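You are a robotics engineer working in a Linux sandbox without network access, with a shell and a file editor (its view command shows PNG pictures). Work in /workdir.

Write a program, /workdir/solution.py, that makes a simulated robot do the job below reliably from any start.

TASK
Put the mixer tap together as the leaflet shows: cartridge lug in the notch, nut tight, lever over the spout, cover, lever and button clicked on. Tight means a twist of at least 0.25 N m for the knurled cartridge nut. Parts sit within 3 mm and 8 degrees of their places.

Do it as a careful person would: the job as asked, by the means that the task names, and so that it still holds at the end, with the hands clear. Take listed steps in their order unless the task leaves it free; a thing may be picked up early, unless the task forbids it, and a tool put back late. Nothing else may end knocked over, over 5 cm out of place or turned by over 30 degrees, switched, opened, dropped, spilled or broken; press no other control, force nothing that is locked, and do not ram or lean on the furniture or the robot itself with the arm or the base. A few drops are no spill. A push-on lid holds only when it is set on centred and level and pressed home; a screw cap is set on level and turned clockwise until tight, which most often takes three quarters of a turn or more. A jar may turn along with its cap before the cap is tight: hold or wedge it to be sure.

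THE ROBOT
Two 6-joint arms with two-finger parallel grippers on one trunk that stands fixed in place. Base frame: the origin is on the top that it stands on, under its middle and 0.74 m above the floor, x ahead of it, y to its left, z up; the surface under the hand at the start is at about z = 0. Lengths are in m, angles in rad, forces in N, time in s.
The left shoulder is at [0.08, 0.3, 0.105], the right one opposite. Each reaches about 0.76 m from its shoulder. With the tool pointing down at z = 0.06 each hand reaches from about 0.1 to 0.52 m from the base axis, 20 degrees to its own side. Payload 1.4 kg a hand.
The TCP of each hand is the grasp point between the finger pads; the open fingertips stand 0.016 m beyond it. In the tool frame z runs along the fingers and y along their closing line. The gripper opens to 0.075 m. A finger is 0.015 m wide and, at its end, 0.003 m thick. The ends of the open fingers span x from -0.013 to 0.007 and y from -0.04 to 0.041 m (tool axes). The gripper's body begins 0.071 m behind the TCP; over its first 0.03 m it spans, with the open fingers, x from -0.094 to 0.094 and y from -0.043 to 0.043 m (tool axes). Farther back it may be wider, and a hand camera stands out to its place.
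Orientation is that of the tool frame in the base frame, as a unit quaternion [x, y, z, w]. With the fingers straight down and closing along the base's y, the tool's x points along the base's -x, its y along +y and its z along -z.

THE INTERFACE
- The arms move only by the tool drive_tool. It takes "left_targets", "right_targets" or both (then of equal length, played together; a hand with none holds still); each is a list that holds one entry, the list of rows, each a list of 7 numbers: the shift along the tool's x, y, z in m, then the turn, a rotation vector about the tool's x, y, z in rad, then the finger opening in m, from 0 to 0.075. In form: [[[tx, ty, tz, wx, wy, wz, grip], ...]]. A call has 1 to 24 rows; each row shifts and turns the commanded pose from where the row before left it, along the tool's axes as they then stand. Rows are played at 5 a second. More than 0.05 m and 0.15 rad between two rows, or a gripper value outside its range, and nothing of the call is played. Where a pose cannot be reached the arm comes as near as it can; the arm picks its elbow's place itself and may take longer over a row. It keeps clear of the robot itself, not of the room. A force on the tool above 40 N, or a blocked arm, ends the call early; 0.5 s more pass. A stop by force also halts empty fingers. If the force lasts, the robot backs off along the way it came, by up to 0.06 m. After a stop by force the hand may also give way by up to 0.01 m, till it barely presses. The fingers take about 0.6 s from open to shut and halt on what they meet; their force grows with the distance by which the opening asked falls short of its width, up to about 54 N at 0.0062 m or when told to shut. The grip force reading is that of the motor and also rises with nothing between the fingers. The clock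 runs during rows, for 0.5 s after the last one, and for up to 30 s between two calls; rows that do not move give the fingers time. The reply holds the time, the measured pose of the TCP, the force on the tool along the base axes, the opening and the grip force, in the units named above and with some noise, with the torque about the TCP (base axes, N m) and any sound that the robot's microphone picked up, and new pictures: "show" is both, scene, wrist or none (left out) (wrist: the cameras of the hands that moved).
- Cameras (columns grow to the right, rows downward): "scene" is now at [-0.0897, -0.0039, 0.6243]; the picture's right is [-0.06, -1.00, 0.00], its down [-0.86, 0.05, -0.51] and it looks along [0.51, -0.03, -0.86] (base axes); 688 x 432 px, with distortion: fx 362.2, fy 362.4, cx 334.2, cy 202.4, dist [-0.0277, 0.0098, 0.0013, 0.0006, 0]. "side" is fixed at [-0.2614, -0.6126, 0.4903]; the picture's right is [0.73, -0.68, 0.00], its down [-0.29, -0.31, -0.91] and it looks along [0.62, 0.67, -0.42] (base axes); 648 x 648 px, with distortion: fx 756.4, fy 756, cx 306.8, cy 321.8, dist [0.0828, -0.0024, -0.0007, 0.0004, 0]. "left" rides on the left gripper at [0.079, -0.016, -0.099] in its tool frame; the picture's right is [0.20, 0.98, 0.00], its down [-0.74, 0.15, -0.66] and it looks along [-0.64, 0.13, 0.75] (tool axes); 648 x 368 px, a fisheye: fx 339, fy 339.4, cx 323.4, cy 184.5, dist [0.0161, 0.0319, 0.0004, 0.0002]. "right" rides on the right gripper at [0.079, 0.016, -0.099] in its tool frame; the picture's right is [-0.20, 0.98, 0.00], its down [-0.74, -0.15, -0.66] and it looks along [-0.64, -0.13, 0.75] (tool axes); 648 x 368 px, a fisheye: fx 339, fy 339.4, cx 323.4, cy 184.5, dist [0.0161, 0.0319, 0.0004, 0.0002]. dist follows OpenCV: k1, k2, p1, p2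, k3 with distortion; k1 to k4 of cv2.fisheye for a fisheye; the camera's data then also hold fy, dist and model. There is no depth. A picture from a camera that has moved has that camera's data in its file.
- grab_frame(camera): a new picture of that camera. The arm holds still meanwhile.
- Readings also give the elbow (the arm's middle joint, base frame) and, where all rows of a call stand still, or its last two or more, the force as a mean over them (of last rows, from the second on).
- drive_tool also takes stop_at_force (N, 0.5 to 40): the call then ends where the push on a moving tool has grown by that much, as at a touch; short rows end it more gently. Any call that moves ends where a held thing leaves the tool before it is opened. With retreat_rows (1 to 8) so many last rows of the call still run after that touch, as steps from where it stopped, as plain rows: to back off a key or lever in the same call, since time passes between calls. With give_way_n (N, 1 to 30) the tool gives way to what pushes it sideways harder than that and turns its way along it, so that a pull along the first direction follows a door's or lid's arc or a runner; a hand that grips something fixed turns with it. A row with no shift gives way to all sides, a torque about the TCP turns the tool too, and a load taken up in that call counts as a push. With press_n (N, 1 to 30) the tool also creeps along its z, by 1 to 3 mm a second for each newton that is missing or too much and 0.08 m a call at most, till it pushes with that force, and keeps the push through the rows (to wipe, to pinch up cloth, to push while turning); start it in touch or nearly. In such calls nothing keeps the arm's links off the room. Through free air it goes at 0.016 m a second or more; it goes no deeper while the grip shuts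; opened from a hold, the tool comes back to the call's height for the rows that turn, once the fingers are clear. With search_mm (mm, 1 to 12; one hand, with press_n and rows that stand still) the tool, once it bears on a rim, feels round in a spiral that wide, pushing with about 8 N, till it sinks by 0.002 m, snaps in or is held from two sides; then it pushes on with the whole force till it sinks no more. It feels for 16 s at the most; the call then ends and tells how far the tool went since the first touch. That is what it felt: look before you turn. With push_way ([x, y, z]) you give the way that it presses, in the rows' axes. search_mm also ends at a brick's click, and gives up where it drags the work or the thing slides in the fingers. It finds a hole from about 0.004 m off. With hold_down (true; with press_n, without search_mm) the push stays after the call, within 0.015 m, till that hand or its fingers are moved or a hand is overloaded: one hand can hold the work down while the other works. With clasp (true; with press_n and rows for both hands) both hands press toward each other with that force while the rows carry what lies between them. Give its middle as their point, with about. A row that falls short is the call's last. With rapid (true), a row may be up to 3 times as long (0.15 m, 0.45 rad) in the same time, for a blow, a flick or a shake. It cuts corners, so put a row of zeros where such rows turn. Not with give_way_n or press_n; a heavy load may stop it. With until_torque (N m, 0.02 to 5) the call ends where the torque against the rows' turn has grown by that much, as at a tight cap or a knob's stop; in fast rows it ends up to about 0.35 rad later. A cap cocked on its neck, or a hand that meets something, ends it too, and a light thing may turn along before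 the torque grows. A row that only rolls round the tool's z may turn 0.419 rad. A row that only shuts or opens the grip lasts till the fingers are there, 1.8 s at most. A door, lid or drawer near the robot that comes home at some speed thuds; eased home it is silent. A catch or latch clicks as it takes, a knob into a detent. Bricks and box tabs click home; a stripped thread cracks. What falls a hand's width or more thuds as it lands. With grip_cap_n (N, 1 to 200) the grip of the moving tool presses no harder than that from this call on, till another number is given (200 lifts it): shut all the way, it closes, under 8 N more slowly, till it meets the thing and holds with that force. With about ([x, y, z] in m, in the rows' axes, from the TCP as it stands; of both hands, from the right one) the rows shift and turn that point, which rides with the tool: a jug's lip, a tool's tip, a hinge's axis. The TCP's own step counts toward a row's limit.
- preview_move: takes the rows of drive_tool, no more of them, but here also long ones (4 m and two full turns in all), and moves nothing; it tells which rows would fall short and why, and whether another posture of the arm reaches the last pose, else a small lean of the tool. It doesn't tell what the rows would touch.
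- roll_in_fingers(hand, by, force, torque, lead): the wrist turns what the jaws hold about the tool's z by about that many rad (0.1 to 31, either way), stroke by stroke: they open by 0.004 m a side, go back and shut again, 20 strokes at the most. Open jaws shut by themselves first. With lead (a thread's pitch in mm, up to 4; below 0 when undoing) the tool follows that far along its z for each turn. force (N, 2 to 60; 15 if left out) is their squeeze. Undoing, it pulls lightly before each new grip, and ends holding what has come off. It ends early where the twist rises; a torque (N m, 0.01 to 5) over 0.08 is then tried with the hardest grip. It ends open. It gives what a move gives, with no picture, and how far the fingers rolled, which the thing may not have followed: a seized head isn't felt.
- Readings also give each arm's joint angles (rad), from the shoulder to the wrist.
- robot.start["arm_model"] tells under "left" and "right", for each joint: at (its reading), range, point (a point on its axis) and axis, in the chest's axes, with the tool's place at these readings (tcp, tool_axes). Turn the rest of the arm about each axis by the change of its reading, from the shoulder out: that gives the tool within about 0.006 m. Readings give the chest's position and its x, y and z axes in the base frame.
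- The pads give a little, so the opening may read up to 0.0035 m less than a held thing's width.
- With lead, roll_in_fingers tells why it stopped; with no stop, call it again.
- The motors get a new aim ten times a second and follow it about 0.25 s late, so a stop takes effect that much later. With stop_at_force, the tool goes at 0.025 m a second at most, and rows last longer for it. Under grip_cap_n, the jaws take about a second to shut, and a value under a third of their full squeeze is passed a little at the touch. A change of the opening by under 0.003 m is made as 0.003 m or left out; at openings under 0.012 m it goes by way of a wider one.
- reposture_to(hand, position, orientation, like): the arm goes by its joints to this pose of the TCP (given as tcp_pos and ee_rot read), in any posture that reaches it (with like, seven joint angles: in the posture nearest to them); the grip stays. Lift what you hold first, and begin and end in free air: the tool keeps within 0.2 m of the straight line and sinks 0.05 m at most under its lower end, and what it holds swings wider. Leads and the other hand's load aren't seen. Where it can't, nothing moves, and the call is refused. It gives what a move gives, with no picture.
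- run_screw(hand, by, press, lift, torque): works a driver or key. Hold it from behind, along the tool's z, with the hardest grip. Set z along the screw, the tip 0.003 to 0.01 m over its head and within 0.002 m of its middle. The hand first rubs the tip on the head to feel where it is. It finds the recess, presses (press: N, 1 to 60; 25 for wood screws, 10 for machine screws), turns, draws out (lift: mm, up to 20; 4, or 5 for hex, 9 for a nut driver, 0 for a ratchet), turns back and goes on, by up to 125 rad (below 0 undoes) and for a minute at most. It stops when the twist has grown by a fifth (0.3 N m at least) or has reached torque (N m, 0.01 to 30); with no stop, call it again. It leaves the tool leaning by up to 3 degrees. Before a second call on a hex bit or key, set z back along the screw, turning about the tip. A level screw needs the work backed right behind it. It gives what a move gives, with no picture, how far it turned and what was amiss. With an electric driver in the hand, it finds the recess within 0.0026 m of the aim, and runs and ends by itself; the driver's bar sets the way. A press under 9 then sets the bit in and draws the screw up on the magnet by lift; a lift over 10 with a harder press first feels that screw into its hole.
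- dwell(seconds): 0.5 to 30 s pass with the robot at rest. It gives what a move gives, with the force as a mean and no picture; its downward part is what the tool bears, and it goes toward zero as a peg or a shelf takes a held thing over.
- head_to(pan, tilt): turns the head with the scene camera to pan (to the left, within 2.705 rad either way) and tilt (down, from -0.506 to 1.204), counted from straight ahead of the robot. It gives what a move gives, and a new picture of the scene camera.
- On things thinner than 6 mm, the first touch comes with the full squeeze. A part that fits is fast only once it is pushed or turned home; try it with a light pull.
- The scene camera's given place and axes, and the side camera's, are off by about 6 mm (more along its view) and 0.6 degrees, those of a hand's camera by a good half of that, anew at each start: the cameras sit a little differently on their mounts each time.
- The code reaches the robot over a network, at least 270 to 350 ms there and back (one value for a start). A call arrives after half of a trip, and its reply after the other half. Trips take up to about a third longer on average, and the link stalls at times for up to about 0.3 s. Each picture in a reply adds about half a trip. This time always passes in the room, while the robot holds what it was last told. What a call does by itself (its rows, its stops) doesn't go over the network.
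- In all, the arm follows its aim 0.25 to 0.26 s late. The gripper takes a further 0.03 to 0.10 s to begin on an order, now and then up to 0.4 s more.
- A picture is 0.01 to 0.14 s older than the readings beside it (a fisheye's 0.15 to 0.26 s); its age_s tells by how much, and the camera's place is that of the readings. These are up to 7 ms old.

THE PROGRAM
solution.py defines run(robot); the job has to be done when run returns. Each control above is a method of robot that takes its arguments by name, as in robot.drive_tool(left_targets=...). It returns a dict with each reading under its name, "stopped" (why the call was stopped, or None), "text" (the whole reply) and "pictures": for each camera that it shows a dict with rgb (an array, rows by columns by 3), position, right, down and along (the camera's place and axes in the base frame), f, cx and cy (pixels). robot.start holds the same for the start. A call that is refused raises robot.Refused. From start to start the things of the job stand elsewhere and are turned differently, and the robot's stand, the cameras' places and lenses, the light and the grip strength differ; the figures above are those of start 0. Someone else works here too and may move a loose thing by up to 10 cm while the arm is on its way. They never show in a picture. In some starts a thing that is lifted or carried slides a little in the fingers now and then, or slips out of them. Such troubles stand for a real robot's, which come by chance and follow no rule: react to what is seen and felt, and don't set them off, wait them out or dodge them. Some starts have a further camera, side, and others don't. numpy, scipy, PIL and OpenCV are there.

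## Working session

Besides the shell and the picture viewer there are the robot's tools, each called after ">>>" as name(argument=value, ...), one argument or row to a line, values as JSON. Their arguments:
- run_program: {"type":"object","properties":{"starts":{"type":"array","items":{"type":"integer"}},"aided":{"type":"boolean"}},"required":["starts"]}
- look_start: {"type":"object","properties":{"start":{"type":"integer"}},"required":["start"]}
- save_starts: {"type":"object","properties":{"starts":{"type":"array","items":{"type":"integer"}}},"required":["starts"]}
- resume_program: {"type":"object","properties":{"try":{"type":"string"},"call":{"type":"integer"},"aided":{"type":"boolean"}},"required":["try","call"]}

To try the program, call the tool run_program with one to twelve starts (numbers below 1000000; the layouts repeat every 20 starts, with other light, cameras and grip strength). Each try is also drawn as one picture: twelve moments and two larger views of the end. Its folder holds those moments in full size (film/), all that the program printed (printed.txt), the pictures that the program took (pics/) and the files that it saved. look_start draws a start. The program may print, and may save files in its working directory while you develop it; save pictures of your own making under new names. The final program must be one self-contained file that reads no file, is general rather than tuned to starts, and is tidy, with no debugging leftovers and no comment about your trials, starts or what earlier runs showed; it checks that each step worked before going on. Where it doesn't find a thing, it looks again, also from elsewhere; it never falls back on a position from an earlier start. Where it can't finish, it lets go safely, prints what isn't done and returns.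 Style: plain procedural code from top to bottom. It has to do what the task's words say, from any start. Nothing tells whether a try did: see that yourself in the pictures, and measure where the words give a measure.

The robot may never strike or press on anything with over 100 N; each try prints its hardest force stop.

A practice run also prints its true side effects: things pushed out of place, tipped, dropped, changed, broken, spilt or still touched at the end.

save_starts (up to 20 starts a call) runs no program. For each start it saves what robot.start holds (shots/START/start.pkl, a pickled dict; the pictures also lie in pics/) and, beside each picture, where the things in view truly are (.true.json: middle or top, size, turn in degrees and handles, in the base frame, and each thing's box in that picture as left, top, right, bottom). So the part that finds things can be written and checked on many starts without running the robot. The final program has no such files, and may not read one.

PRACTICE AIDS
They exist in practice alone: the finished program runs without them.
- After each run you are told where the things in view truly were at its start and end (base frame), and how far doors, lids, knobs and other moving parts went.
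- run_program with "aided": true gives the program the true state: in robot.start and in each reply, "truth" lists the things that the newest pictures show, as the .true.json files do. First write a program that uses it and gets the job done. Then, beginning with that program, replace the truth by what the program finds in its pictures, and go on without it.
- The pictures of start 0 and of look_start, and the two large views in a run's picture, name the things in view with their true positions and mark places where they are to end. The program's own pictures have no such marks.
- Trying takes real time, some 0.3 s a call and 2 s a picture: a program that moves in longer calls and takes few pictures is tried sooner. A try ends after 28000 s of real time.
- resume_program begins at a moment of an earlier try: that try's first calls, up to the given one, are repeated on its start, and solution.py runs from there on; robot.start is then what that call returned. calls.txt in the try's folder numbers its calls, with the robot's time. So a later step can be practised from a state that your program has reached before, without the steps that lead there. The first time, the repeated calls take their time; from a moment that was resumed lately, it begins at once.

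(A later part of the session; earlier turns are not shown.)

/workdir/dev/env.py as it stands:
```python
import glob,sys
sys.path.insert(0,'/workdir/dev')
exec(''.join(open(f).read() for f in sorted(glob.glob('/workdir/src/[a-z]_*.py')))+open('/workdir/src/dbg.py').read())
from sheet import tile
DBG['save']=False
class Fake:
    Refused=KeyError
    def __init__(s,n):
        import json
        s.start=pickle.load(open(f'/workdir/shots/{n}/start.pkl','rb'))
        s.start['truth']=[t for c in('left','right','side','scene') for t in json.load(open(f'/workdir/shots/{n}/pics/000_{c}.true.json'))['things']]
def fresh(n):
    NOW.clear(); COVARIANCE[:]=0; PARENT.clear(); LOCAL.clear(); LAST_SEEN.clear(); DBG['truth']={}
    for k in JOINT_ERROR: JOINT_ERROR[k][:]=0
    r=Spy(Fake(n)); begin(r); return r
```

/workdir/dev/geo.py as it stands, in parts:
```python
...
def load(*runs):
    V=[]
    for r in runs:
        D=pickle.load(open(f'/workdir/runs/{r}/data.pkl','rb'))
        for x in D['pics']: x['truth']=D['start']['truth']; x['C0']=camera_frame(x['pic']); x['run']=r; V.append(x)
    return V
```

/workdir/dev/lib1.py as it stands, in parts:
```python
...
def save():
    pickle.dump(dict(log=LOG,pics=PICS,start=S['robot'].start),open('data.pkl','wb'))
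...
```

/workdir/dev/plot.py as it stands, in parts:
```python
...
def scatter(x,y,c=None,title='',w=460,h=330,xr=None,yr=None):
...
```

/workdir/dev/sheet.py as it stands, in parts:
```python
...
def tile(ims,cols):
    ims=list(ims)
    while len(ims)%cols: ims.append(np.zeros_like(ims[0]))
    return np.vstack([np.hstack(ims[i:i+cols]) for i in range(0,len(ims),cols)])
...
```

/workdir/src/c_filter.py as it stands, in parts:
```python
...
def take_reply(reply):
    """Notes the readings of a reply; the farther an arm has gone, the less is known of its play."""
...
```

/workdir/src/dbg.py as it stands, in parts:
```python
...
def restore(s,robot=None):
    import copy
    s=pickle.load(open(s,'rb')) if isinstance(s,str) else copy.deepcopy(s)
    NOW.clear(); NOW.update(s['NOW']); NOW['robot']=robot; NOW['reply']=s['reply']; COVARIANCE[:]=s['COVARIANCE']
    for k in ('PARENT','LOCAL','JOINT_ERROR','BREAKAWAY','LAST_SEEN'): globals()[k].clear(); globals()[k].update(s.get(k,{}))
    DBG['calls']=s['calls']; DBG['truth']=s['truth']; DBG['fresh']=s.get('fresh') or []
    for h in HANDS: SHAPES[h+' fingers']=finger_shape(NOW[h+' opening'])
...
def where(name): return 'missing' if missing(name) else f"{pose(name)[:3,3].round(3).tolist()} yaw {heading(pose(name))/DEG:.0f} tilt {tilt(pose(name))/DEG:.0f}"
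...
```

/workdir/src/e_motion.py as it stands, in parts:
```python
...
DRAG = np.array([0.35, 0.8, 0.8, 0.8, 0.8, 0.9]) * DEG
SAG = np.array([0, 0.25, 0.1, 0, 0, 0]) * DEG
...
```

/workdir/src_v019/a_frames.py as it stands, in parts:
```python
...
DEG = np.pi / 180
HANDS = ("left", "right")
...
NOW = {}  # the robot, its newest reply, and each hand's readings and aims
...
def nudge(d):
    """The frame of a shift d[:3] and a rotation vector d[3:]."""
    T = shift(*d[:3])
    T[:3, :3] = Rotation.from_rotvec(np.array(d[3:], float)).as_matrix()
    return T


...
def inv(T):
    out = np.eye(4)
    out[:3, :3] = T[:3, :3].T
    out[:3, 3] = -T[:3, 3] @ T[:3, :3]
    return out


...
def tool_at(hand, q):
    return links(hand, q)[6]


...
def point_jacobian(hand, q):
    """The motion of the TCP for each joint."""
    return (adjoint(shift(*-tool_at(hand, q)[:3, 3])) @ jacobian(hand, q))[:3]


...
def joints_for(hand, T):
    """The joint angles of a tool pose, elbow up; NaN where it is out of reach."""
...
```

View /workdir/pics/m.png

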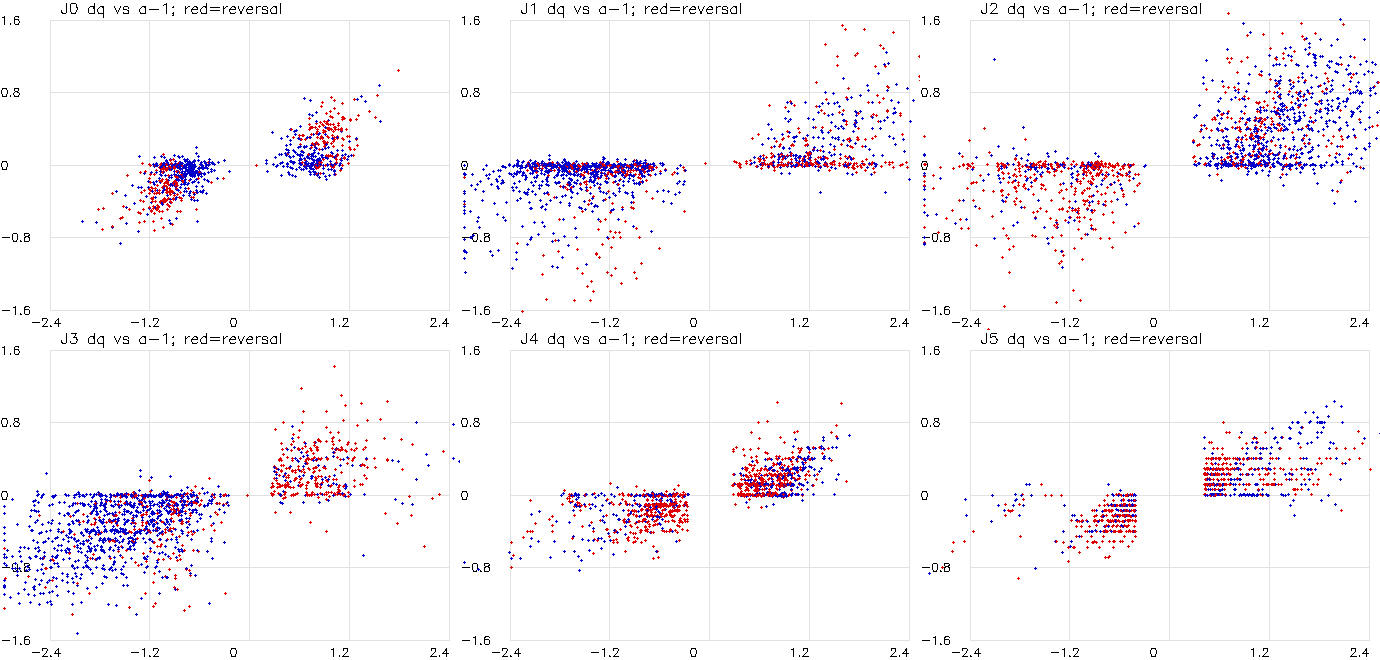

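```bash
cd /workdir; cat > dev/kick3.py <<'EOF'
import numpy as np,cv2,sys
sys.path.insert(0,'/workdir/dev')
np.set_printoptions(precision=2,suppress=True,linewidth=200)
K=np.load('/workdir/dev/kicks.npy')
s,h=int(sys.argv[1]),int(sys.argv[2]); a0,a1=int(sys.argv[3]),int(sys.argv[4])
for k in K[(K[:,0]==s)&(K[:,2]==h)&(K[:,1]>=a0)&(K[:,1]<=a1)]:
    a,w,dq,q,last,pa=(k[4+6*i:10+6*i] for i in range(6))
    print(int(k[1]),' | '.join(f'{a[j]:5.2f} {w[j]:5.2f} {dq[j]:5.2f}' for j in range(5)),'q',q[1:4].round(0),'F',k[43:46])
EOF
python3 dev/kick3.py 50 1 0 2000 | head -70
```

```text
146  0.96  0.04  0.16 | -2.65 -0.58 -0.31 | -0.00  0.01 -0.02 | -2.16 -0.30 -0.35 | -2.16 -0.23 -0.66 q [26. 71. 70.] F [-0.1 -0.4 -1.3]
147 -1.46 -0.37 -0.30 | -2.22 -0.25  0.03 | -0.00 -0.00 -0.09 |  1.80  0.06  0.52 |  2.42  0.40  0.51 q [26. 71. 70.] F [-0.9 -0.3 -1.2]
148 -1.04 -0.07  0.03 | -2.35 -0.28 -0.10 |  1.98  0.09  0.10 | -2.38 -0.46 -0.31 | -1.78 -0.08 -0.22 q [26. 71. 70.] F [ 1.   1.9 -0.1]
149 -1.13 -0.10 -0.10 | -2.27 -0.18  0.08 |  0.00 -0.01 -0.11 | -1.99 -0.16  0.03 |  1.94  0.13  0.24 q [26. 71. 70.] F [-0.4 -0.1 -0.6]
153 -0.00  0.03  0.02 |  3.13  0.90  0.82 | -2.50 -0.42 -0.69 |  1.76  0.14  0.38 |  2.09  0.26  0.41 q [28. 65. 83.] F [ 0.6  0.3 -0.5]
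159 -1.40 -0.27 -0.21 |  3.15  0.88  0.85 | -2.45 -0.48 -0.86 |  1.55  0.08  0.40 |  2.15  0.34  0.38 q [28. 65. 83.] F [ 0.5  0.1 -0.2]
165 -1.58 -0.37 -0.19 |  3.01  0.78  0.77 | -2.22 -0.43 -0.63 |  1.65  0.24  0.42 |  2.15  0.36  0.30 q [28. 65. 83.] F [-0.8 -0.8 -2. ]
171 -1.62 -0.35 -0.08 |  2.94  0.74  0.53 | -1.83 -0.24 -0.21 |  1.43  0.15  0.23 |  2.34  0.46  0.53 q [28. 65. 83.] F [-0.5 -0.9 -2. ]
172 -1.53 -0.27  0.01 |  2.25  0.23  0.19 | -1.59 -0.08 -0.21 |  0.00 -0.04 -0.02 | -1.69 -0.07 -0.17 q [29. 65. 83.] F [-0.9  0.4 -1.3]
173 -1.54 -0.28  0.02 |  2.03  0.08  0.01 |  1.95  0.07  0.01 | -0.00  0.04  0.01 |  1.72  0.08  0.18 q [29. 65. 83.] F [-1.2  0.1 -1.3]
174 -1.58 -0.30 -0.03 |  2.06  0.07  0.02 |  1.97  0.06  0.31 | -0.00  0.02  0.01 | -1.67 -0.09 -0.13 q [29. 65. 83.] F [ 0.2 -0.5  0. ]
180 -1.69 -0.37 -0.11 |  2.74  0.50  0.47 |  1.91  0.11  0.11 | -1.92 -0.06 -0.21 |  2.21  0.44  0.40 q [29. 65. 83.] F [-0.4 -1.6 -1.7]
181 -1.52 -0.26 -0.00 |  0.00  0.03 -0.08 | -0.00 -0.01  0.02 |  1.44  0.15  0.52 |  0.00  0.02 -0.00 q [29. 65. 83.] F [-0.6  0.   0.5]
182 -1.52 -0.26  0.09 |  2.18  0.13  0.11 | -1.48 -0.05 -0.17 | -2.29 -0.35 -0.34 |  0.00  0.03 -0.01 q [29. 65. 83.] F [ 0.4 -0.1 -0.4]
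183 -1.65 -0.34 -0.01 |  2.06  0.04  0.08 |  1.86  0.08  0.00 | -0.00  0.02  0.05 |  0.00  0.04 -0.00 q [29. 65. 83.] F [-0.8 -0.4 -0.7]
190 -1.22 -0.06 -0.16 |  3.24  0.82  0.89 | -1.91 -0.37 -0.33 |  1.40  0.13  0.20 |  1.95  0.26  0.41 q [28. 66. 82.] F [0.5 0.6 0.4]
217 -1.45 -0.25 -0.22 |  3.03  0.71  0.69 | -1.58 -0.14 -0.26 |  1.29  0.06  0.26 |  1.94  0.29  0.27 q [28. 66. 82.] F [-1.1 -0.8 -1. ]
244 -1.55 -0.30 -0.31 |  2.74  0.52  0.49 |  2.07  0.19  0.18 | -1.87 -0.07 -0.15 |  2.02  0.34  0.28 q [29. 65. 82.] F [-0.7 -0.4 -0.2]
271 -1.36 -0.18 -0.17 |  3.05  0.71  0.40 |  2.29  0.33  0.80 | -2.67 -0.62 -0.81 |  2.13  0.39  0.40 q [27. 89. 61.] F [-0.6 -1.   0.1]
272 -0.00 -0.01  0.04 |  2.39  0.22 -0.01 | -1.80 -0.32 -0.01 | -0.00  0.03 -0.01 | -0.00 -0.00 -0.01 q [28. 90. 60.] F [-0.1 -0.4 -0.2]
273  0.00 -0.01 -0.00 |  2.48  0.23  0.04 | -1.86 -0.31 -0.05 |  1.26  0.04  0.02 |  0.00  0.01 -0.00 q [28. 90. 60.] F [-0.1  0.1  0.2]
274  0.00 -0.01  0.01 |  2.51  0.20 -0.04 | -1.90 -0.28  0.01 |  1.28  0.04 -0.00 |  0.00  0.01  0.00 q [28. 90. 60.] F [ 0.3 -0.6 -1.1]
282  1.03  0.12  0.09 | -3.03 -0.62 -0.47 |  2.06  0.28  0.01 | -2.20 -0.37 -0.10 |  1.74  0.14  0.10 q [25. 61. 79.] F [-1.3 -0.6 -0.7]
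284 -1.56 -0.31 -0.18 | -2.35 -0.13 -0.02 |  2.08  0.24 -0.00 | -2.11 -0.26 -0.10 | -1.65 -0.09 -0.32 q [24. 61. 79.] F [ 0.5 -0.4  0.3]
285  0.00 -0.04  0.01 | -2.38 -0.12 -0.02 |  2.18  0.25  0.10 | -2.04 -0.17 -0.12 |  1.89  0.23  0.24 q [24. 61. 79.] F [0.1 0.5 0.7]
287  0.00  0.01 -0.01 | -3.32 -0.70 -0.96 |  2.49  0.41  0.49 | -2.65 -0.55 -0.38 |  0.00  0.00 -0.00 q [23. 69. 72.] F [-0.7 -0.8 -1.3]
288 -0.00  0.01  0.03 |  2.50  0.14  0.17 |  2.01  0.12  0.03 | -2.43 -0.35 -0.20 | -0.00  0.00  0.01 q [22. 70. 72.] F [-0.3 -0.8 -1.8]
290  1.09  0.15  0.10 | -0.00 -0.04 -0.02 |  1.97  0.07 -0.01 | -2.20 -0.15  0.00 | -0.00 -0.00 -0.01 q [22. 70. 71.] F [ 0.3  0.2 -0.4]
291  0.96  0.05  0.14 | -0.00 -0.02  0.00 |  2.02  0.07 -0.02 | -2.28 -0.15 -0.03 | -0.00 -0.00 -0.01 q [22. 70. 71.] F [ 0.   0.1 -0.1]
292 -1.64 -0.34 -0.26 | -0.00 -0.02  0.01 |  2.09  0.09  0.01 | -2.29 -0.12 -0.05 | -0.00 -0.00  0.01 q [22. 70. 71.] F [ 0.4 -0.4  0.3]
293 -1.24 -0.08  0.02 | -0.00 -0.03 -0.02 |  2.12  0.08  0.19 | -2.25 -0.07 -0.14 | -0.00 -0.01  0.01 q [22. 70. 71.] F [ 0.3 -0.5 -0.6]
294 -1.27 -0.10 -0.10 | -2.20 -0.05 -0.01 |  0.00 -0.04 -0.00 | -0.00  0.00  0.00 |  0.00 -0.02  0.01 q [22. 70. 71.] F [-0.6 -0.3 -0.2]
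295  0.00  0.01  0.06 | -2.22 -0.05 -0.08 |  3.08  0.74  0.88 | -3.08 -0.63 -0.52 |  0.00 -0.02 -0.02 q [22. 70. 71.] F [1.5 0.9 0.7]
296 -0.00  0.01  0.02 | -2.26 -0.09  0.07 |  1.95  0.05 -0.07 | -2.59 -0.27  0.02 | -0.00  0.01  0.01 q [22. 71. 71.] F [ 0.  -0.1 -1. ]
297  0.00  0.01  0.01 | -2.41 -0.13 -0.06 |  3.05  0.73  0.32 | -3.47 -0.80 -0.52 |  0.00 -0.00  0.00 q [22. 71. 71.] F [1.1 0.4 0.3]
298 -0.00  0.01  0.02 | -2.38 -0.09 -0.12 |  2.69  0.44  0.74 | -2.81 -0.32 -0.42 | -0.00 -0.01  0.01 q [22. 71. 70.] F [-0.8  0.  -0.3]
299  0.00  0.01 -0.01 | -2.33 -0.07  0.01 |  2.66  0.52  0.14 | -3.17 -0.58 -0.33 |  0.00 -0.02 -0.00 q [22. 72. 70.] F [1.  0.4 0.6]
300  0.00  0.01  0.01 | -2.44 -0.11 -0.13 |  2.61  0.44  0.55 | -2.83 -0.31 -0.36 |  0.00 -0.01  0.00 q [22. 72. 69.] F [-0.4  0.1 -0.5]
301  0.00  0.01  0.04 | -2.40 -0.10 -0.12 |  3.01  0.73  0.73 | -3.37 -0.67 -0.68 |  0.00 -0.02 -0.03 q [22. 73. 69.] F [ 0.9 -0.1  0.1]
302 -0.00  0.02  0.01 | -2.43 -0.12 -0.11 |  3.27  0.90  0.91 | -3.52 -0.77 -0.70 |  0.00  0.01  0.01 q [21. 73. 68.] F [0.6 0.3 0.2]
303 -0.00  0.02  0.03 | -2.40 -0.10 -0.11 |  3.08  0.78  0.70 | -3.54 -0.76 -0.63 | -0.00  0.01  0.01 q [21. 74. 68.] F [ 1.  -0.4 -0.8]
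304 -0.00  0.02  0.01 | -2.43 -0.12 -0.05 |  3.31  0.90  0.69 | -3.81 -0.90 -0.76 | -0.00 -0.00  0.01 q [21. 75. 67.] F [ 0.3  0.2 -0.7]
305  0.00  0.02  0.00 | -2.54 -0.17 -0.27 |  3.39  0.90  1.03 | -3.82 -0.86 -0.81 |  0.00 -0.01 -0.00 q [21. 76. 66.] F [ 0.6  0.5 -0.1]
306  0.00  0.03 -0.01 | -0.00 -0.01  0.01 |  3.27  0.87  0.65 | -3.76 -0.81 -0.62 |  0.00 -0.01 -0.01 q [21. 77. 65.] F [1.7 0.8 0.8]
307  0.00  0.03  0.02 | -2.35 -0.08 -0.20 |  3.40  0.90  0.84 | -3.93 -0.89 -0.78 |  0.00 -0.04  0.01 q [21. 77. 65.] F [-0.1 -0.4 -0.2]
308 -0.00  0.03 -0.00 |  2.38  0.08  0.08 |  2.37  0.21  0.09 | -2.85 -0.19 -0.12 | -1.47 -0.04 -0.00 q [21. 78. 64.] F [-0.5 -0.1  1. ]
323 -1.45 -0.22 -0.41 |  3.38  0.72  0.84 |  2.34  0.15  0.62 | -3.51 -0.62 -1.08 | -1.97 -0.35 -0.29 q [ 10. 114.  49.] F [-0.6 -0.5 -2. ]
324  1.55  0.46  0.31 | -2.37 -0.13 -0.98 | -2.23 -0.44 -0.52 |  1.92  0.45  0.92 |  0.00 -0.04  0.04 q [ 11. 115.  48.] F [ 1.2  0.2 -0.3]
325  1.17  0.16  0.03 |  3.51  0.85  0.98 |  2.06  0.07  0.23 | -3.11 -0.45 -0.57 | -1.58 -0.08 -0.04 q [ 10. 114.  49.] F [ 1.6 -0.6 -1.6]
326  1.19  0.13  0.08 | -2.20 -0.12 -0.74 | -1.77 -0.17 -0.12 |  1.40  0.13  0.33 |  0.00 -0.02  0.07 q [ 11. 115.  48.] F [ 0.4  0.4 -0.3]
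332  1.88  0.57  0.70 |  2.95  0.53  0.69 | -2.18 -0.42 -0.10 |  0.00 -0.02  0.01 |  1.81  0.18  0.35 q [16. 95. 62.] F [-0.7 -0.1 -2.1]
333 -1.64 -0.41 -0.54 | -2.10 -0.15 -0.07 | -2.13 -0.33 -0.16 |  0.00 -0.01 -0.02 | -1.74 -0.17 -0.13 q [17. 95. 62.] F [-0.8  0.1 -1.7]
334  1.52  0.37  0.31 | -2.05 -0.09 -0.10 | -1.95 -0.17 -0.01 |  0.00 -0.00  0.02 | -0.00 -0.03  0.01 q [17. 95. 62.] F [ 0.8  0.4 -1.5]
335  1.07  0.06  0.12 | -0.00 -0.00 -0.01 | -2.00 -0.15 -0.02 | -2.42 -0.04 -0.41 | -1.56 -0.04 -0.11 q [17. 95. 62.] F [-0.4 -0.3 -0.8]
337 -1.28 -0.21 -0.26 |  3.45  0.90  0.71 |  2.57  0.45  0.76 | -3.59 -0.90 -1.05 | -1.53 -0.05 -0.10 q [ 18. 102.  54.] F [-1.   0.4 -0.8]
338  1.42  0.31  0.11 |  2.46  0.21  0.30 | -2.29 -0.29 -0.49 | -2.50 -0.24 -0.16 |  1.54  0.06  0.23 q [ 19. 103.  53.] F [ 1.   1.4 -2.1]
348  1.41  0.25  0.19 |  3.13  0.67  0.53 |  2.41  0.44  0.53 | -3.36 -0.78 -0.91 | -2.15 -0.46 -0.39 q [ 20. 102.  62.] F [-0.5  0.3 -0.2]
356  1.27  0.14  0.16 | -2.84 -0.61 -0.35 |  2.64  0.62  0.43 | -3.48 -0.90 -0.33 |  1.72  0.23  0.40 q [17. 73. 68.] F [-0.4 -0.6 -1.8]
357  0.00 -0.03 -0.07 | -2.41 -0.28  0.01 |  2.12  0.23  0.05 | -3.56 -0.90 -0.19 | -1.73 -0.17 -0.24 q [17. 73. 68.] F [-0.5 -0.6 -1.4]
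358  0.00 -0.03  0.01 | -2.51 -0.29  0.01 |  2.11  0.17 -0.06 | -3.63 -0.89 -0.24 |  1.38  0.06  0.12 q [17. 73. 68.] F [-0.6 -0.2 -1.8]
360 -1.56 -0.41 -0.41 | -2.62 -0.31 -0.11 |  2.16  0.15  0.17 | -3.23 -0.58 -0.23 |  0.00  0.01 -0.01 q [17. 73. 68.] F [-1.1 -0.8 -2. ]
361 -0.00  0.02  0.04 | -2.54 -0.21 -0.05 | -0.00  0.00 -0.00 | -2.98 -0.36 -0.01 | -0.00  0.02 -0.10 q [17. 73. 67.] F [ 0.8  0.4 -0.9]
362 -0.00  0.02 -0.03 | -2.55 -0.16 -0.13 |  0.00  0.01 -0.03 | -3.04 -0.35 -0.01 |  1.43  0.12  0.22 q [17. 73. 67.] F [-0.9 -0.3 -2.5]
363  0.00  0.02 -0.04 | -0.00 -0.03  0.00 | -0.00  0.03  0.01 | -3.09 -0.34  0.01 | -1.57 -0.09 -0.02 q [16. 73. 67.] F [ 0.5  0.  -1.8]
364  0.00  0.04  0.10 | -0.00 -0.03  0.00 | -0.00  0.03 -0.02 | -3.10 -0.35 -0.02 | -1.59 -0.07 -0.10 q [16. 73. 67.] F [ 0.2 -1.4 -2. ]
365  0.00  0.04  0.02 |  0.00 -0.03 -0.01 | -0.00  0.04  0.01 | -3.06 -0.32  0.02 |  0.00  0.02  0.01 q [16. 73. 67.] F [-0.4 -1.2 -1.9]
366  1.34  0.19  0.03 | -2.48 -0.11 -0.07 |  3.18  0.82  0.59 | -3.94 -0.90 -0.35 |  0.00  0.01  0.13 q [16. 73. 67.] F [ 0.4  0.8 -0.6]
367  1.37  0.16  0.17 | -2.47 -0.09 -0.02 |  2.46  0.30  0.10 | -3.62 -0.69 -0.17 | -1.63 -0.11 -0.14 q [16. 74. 67.] F [ 0.4  0.5 -2. ]
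368 -0.00  0.00  0.00 | -2.61 -0.16 -0.70 |  3.46  0.90  1.11 | -3.94 -0.90 -1.01 | -0.00  0.03  0.00 q [16. 74. 67.] F [-0.6 -0.3 -1.1]
369 -0.00 -0.00  0.09 |  2.76  0.39  0.02 |  2.09  0.07  0.01 | -3.01 -0.33 -0.01 | -0.00  0.03 -0.01 q [16. 75. 66.] F [-0.9 -1.3 -1. ]Exception ignored on flushing sys.stdout:
BrokenPipeError: [Errno 32] Broken pipe
```

```bash
cd /workdir; cat > dev/kick4.py <<'EOF'
exec(open("/workdir/dev/env.py").read())
from scipy.optimize import least_squares
fresh(0)
K=np.load('/workdir/dev/kicks.npy'); K=K[(np.linalg.norm(K[:,43:46],axis=1)<3)&(np.linalg.norm(K[:,40:43],axis=1)<3.2)]
a,w,dq,q,last,pa=(K[:,4+6*i:10+6*i] for i in range(6))
L=np.array([point_jacobian('left',x*DEG)[2] for x in q]); grp=np.unique(K[:,0]*2+K[:,2],return_inverse=True)[1]; G=grp.max()+1
print(len(K),'levers mean',L.mean(0),'sd',L.std(0))
for j in range(6):
    m=np.abs(a[:,j])>0.3; s=np.sign(a[m,j]); l=(L[m,j]-L[m,j].mean()) if j else (L[m,1]-L[m,1].mean())
    oth=[k for k in range(6) if k!=j]
    def model(p,full):
        g,t0,d,lp,lm,pp,rev=p[:7]; c=p[7:12]*full; T=p[12:12+G]; D=p[12+G:]
        x=s*(a[m,j]+pp*pa[m,j]*full+a[m][:,oth]@c)-(t0+d*s+np.where(s>0,lp,lm)*l+T[grp[m]]+s*D[grp[m]]+rev*(last[m,j]*s<0)*full)
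        return s*g*0.08*np.logaddexp(0,x/0.08)
    for full in (0,1):
        r=least_squares(lambda p:np.r_[model(p,full)-dq[m,j],0.1*p[12:]],np.r_[0.65,1.5,np.zeros(10+2*G)],loss='soft_l1',f_scale=0.15)
        e=model(r.x,full)-dq[m,j]
        print(j,m.sum(),'g,t0,d,l+,l-,prev,rev',r.x[:7],'c',r.x[7:12],'T sd %.2f D sd %.2f'%(r.x[12:12+G].std(),r.x[12+G:].std()),'res %.3f'%e.std(),'now %.3f'%(dq[m,j]-w[m,j]).std())
EOF
python3 dev/kick4.py
```

```text
1513 levers mean [-0.   -0.35 -0.28 -0.04  0.    0.  ] sd [0.01 0.07 0.03 0.03 0.02 0.  ]
0 807 g,t0,d,l+,l-,prev,rev [ 0.72  1.03 -0.06  0.23 -0.04 -9.54 19.22] c [  2.7  -30.19 -10.46  -9.93  14.62] T sd 0.10 D sd 0.19 res 0.120 now 0.157
0 807 g,t0,d,l+,l-,prev,rev [ 0.83  1.02 -0.04  0.11 -0.27 -0.43 -0.01] c [ 0.    0.01 -0.01 -0.01  0.01] T sd 0.10 D sd 0.16 res 0.115 now 0.157
1 1224 g,t0,d,l+,l-,prev,rev [   0.67    2.21   -0.12   -3.21   -9.31 -375.01  616.56] c [ 501.92  -21.33 -678.15 -305.51 -204.75] T sd 0.31 D sd 0.37 res 0.192 now 0.274
1 1224 g,t0,d,l+,l-,prev,rev [  0.49   2.33  -0.06  -4.27 -11.35   0.61  -0.12] c [ 0.02 -0.01 -0.03  0.02  0.04] T sd 0.39 D sd 0.44 res 0.184 now 0.274
2 1327 g,t0,d,l+,l-,prev,rev [  0.57   1.69  -0.21   0.91  -6.05 107.18 -27.08] c [ 313.26  303.27 -177.49 -338.62  589.95] T sd 0.29 D sd 0.52 res 0.287 now 0.307
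2 1327 g,t0,d,l+,l-,prev,rev [ 0.59  1.76 -0.16  0.27 -5.67 -0.2  -0.13] c [-0.02  0.01 -0.04  0.03  0.  ] T sd 0.28 D sd 0.50 res 0.285 now 0.307
3 1320 g,t0,d,l+,l-,prev,rev [    0.4      1.32    -0.22    -2.45   -10.51  -442.56 -2213.83] c [  886.96  1226.02  -387.41  2536.38 -1854.79] T sd 0.23 D sd 0.33 res 0.250 now 0.249
3 1320 g,t0,d,l+,l-,prev,rev [  0.39   1.35  -0.19  -2.95 -10.8   -0.33  -0.11] c [ 0.   -0.01 -0.08 -0.01  0.01] T sd 0.25 D sd 0.36 res 0.239 now 0.249
4 982 g,t0,d,l+,l-,prev,rev [   0.5     1.4    -0.01    5.48   -4.31  175.93 -276.97] c [-67.88  67.68 217.88 -50.66 179.17] T sd 0.23 D sd 0.24 res 0.135 now 0.151
4 982 g,t0,d,l+,l-,prev,rev [ 0.38  1.45 -0.02  6.96 -3.82  0.7  -0.09] c [-0.06  0.01 -0.   -0.   -0.01] T sd 0.25 D sd 0.27 res 0.131 now 0.151
5 843 g,t0,d,l+,l-,prev,rev [  0.45   1.22   0.03 -26.93  -2.72  24.93   2.72] c [  9.95  -2.72 -15.47 -45.34  25.64] T sd 0.18 D sd 0.28 res 0.134 now 0.169
5 843 g,t0,d,l+,l-,prev,rev [  0.36   1.19   0.01 -30.17  -3.77   0.62  -0.08] c [ 0.06 -0.   -0.    0.02 -0.  ] T sd 0.18 D sd 0.30 res 0.125 now 0.169
```

```bash
cd /workdir; cat > dev/glide1.py <<'EOF'
exec(open("/workdir/dev/env.py").read())
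out=[]
for d in sorted(glob.glob('/workdir/runs/023_start*')):
    log=pickle.load(open(d+'/log.pkl','rb')); restore(d+'/cp_0.pkl'); s=int(d.split('start')[1])
    for e in log:
        if 'time_s' not in e['r']: continue
        before={h:NOW[h+' joints'].copy() for h in HANDS}
        take_reply(e['r'])
        for h in HANDS:
            rows=e['k'].get(h+'_targets',[[]])[0]
            if 3<=len(rows)<24 and not e['r']['stopped'] and np.abs(rows[-2][:6]).max()<1e-9 and np.abs(rows[-1][:6]).max()>1e-4:
                aim=e['aim'][h]; p=joints_for(h,tool_at(h,aim)@inv(nudge(rows[-1][:6]))); way=(p-aim)/DRAG
                p2=joints_for(h,tool_at(h,p)@inv(nudge(rows[-3][:6])))
                q=NOW[h+' joints']
                out.append(np.r_[s,e['call'],h=='right',len(rows),way,(q-aim-SAG)/DEG,(q-before[h])/DEG,q/DEG,(p-p2)/DEG,point_jacobian(h,q)[2],e['r'][h+'_wrist_force'],e['r'][h+'_gripper_width'],point_jacobian(h,q)@(q-aim-SAG)*1000])
np.save('/workdir/dev/glides.npy',np.array(out)); print(len(out))
EOF
python3 dev/glide1.py; cat > dev/glide2.py <<'EOF'
import numpy as np,cv2,sys
sys.path.insert(0,'/workdir/dev')
from plot import *; from sheet import tile
np.set_printoptions(precision=2,suppress=True,linewidth=200)
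K=np.load('/workdir/dev/glides.npy'); way,miss,moved,q,last,L=(K[:,4+6*i:10+6*i] for i in range(6))
print('tcp miss mean',K[:,-3:].mean(0),'sd',K[:,-3:].std(0),'z pct',np.percentile(K[:,-1],[1,5,50,95,99]))
ims=[]; grp=np.unique(K[:,0]*2+K[:,2],return_inverse=True)[1]; G=grp.max()+1
for j in range(6):
    m=(np.abs(way[:,j])>0.95)&(np.abs(moved[:,j])>1.5)&(moved[:,j]*way[:,j]>0); s=np.sign(way[m,j]); l=L[m,max(j,1)]-L[m,max(j,1)].mean()
    y=miss[m,j]*s
    X=np.c_[s>0,s<0,l*(s>0),l*(s<0),np.abs(last[m,j]).clip(0,2)]
    c=np.linalg.lstsq(X,y,rcond=None)[0]; r1=y-X@c
    X2=np.c_[X,np.eye(G)[grp[m]],np.eye(G)[grp[m]]*s[:,None]]
    c2=np.linalg.solve(X2.T@X2+np.diag(np.r_[np.zeros(5),np.ones(2*G)*0.5]),X2.T@y)
    print(j,m.sum(),'lever',L[m,max(j,1)].mean().round(2),'over sd %.2f'%y.std(),c2[:5],'res %.2f'%r1.std(),'per start %.2f'%(y-X2@c2).std(),'T %.2f D %.2f'%(c2[5:5+G].std(),c2[5+G:].std()))
    ims.append(scatter(L[m,max(j,1)],y,2*(s<0),f'J{j} overshoot vs lever; red=neg',yr=(-1.2,1.2)))
cv2.imwrite('/workdir/pics/m.png',tile(ims,3))
EOF
python3 dev/glide2.py
```

```text
911
tcp miss mean [-0.62  0.24  0.76] sd [1.86 1.66 3.7 ] z pct [-8.54 -5.37  0.79  6.14 12.81]
0 371 lever -0.28 over sd 0.28 [-0.15 -0.19 -0.24 -0.37 -0.  ] res 0.27 per start 0.22 T 0.09 D 0.13
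1 533 lever -0.29 over sd 0.59 [-0.35  0.02  2.14  3.75 -0.05] res 0.45 per start 0.39 T 0.07 D 0.19
2 784 lever -0.28 over sd 0.91 [-0.04 -0.15  1.29  3.9  -0.16] res 0.90 per start 0.73 T 0.27 D 0.41
3 631 lever -0.04 over sd 0.77 [ 0.04 -0.25  3.78  3.77 -0.25] res 0.73 per start 0.62 T 0.25 D 0.29
4 362 lever -0.0 over sd 0.36 [-0.12 -0.02 -2.21  4.39 -0.27] res 0.33 per start 0.27 T 0.15 D 0.12
5 466 lever 0.0 over sd 0.39 [-0.05  0.1  -0.02 -0.21 -0.23] res 0.33 per start 0.26 T 0.11 D 0.17
```

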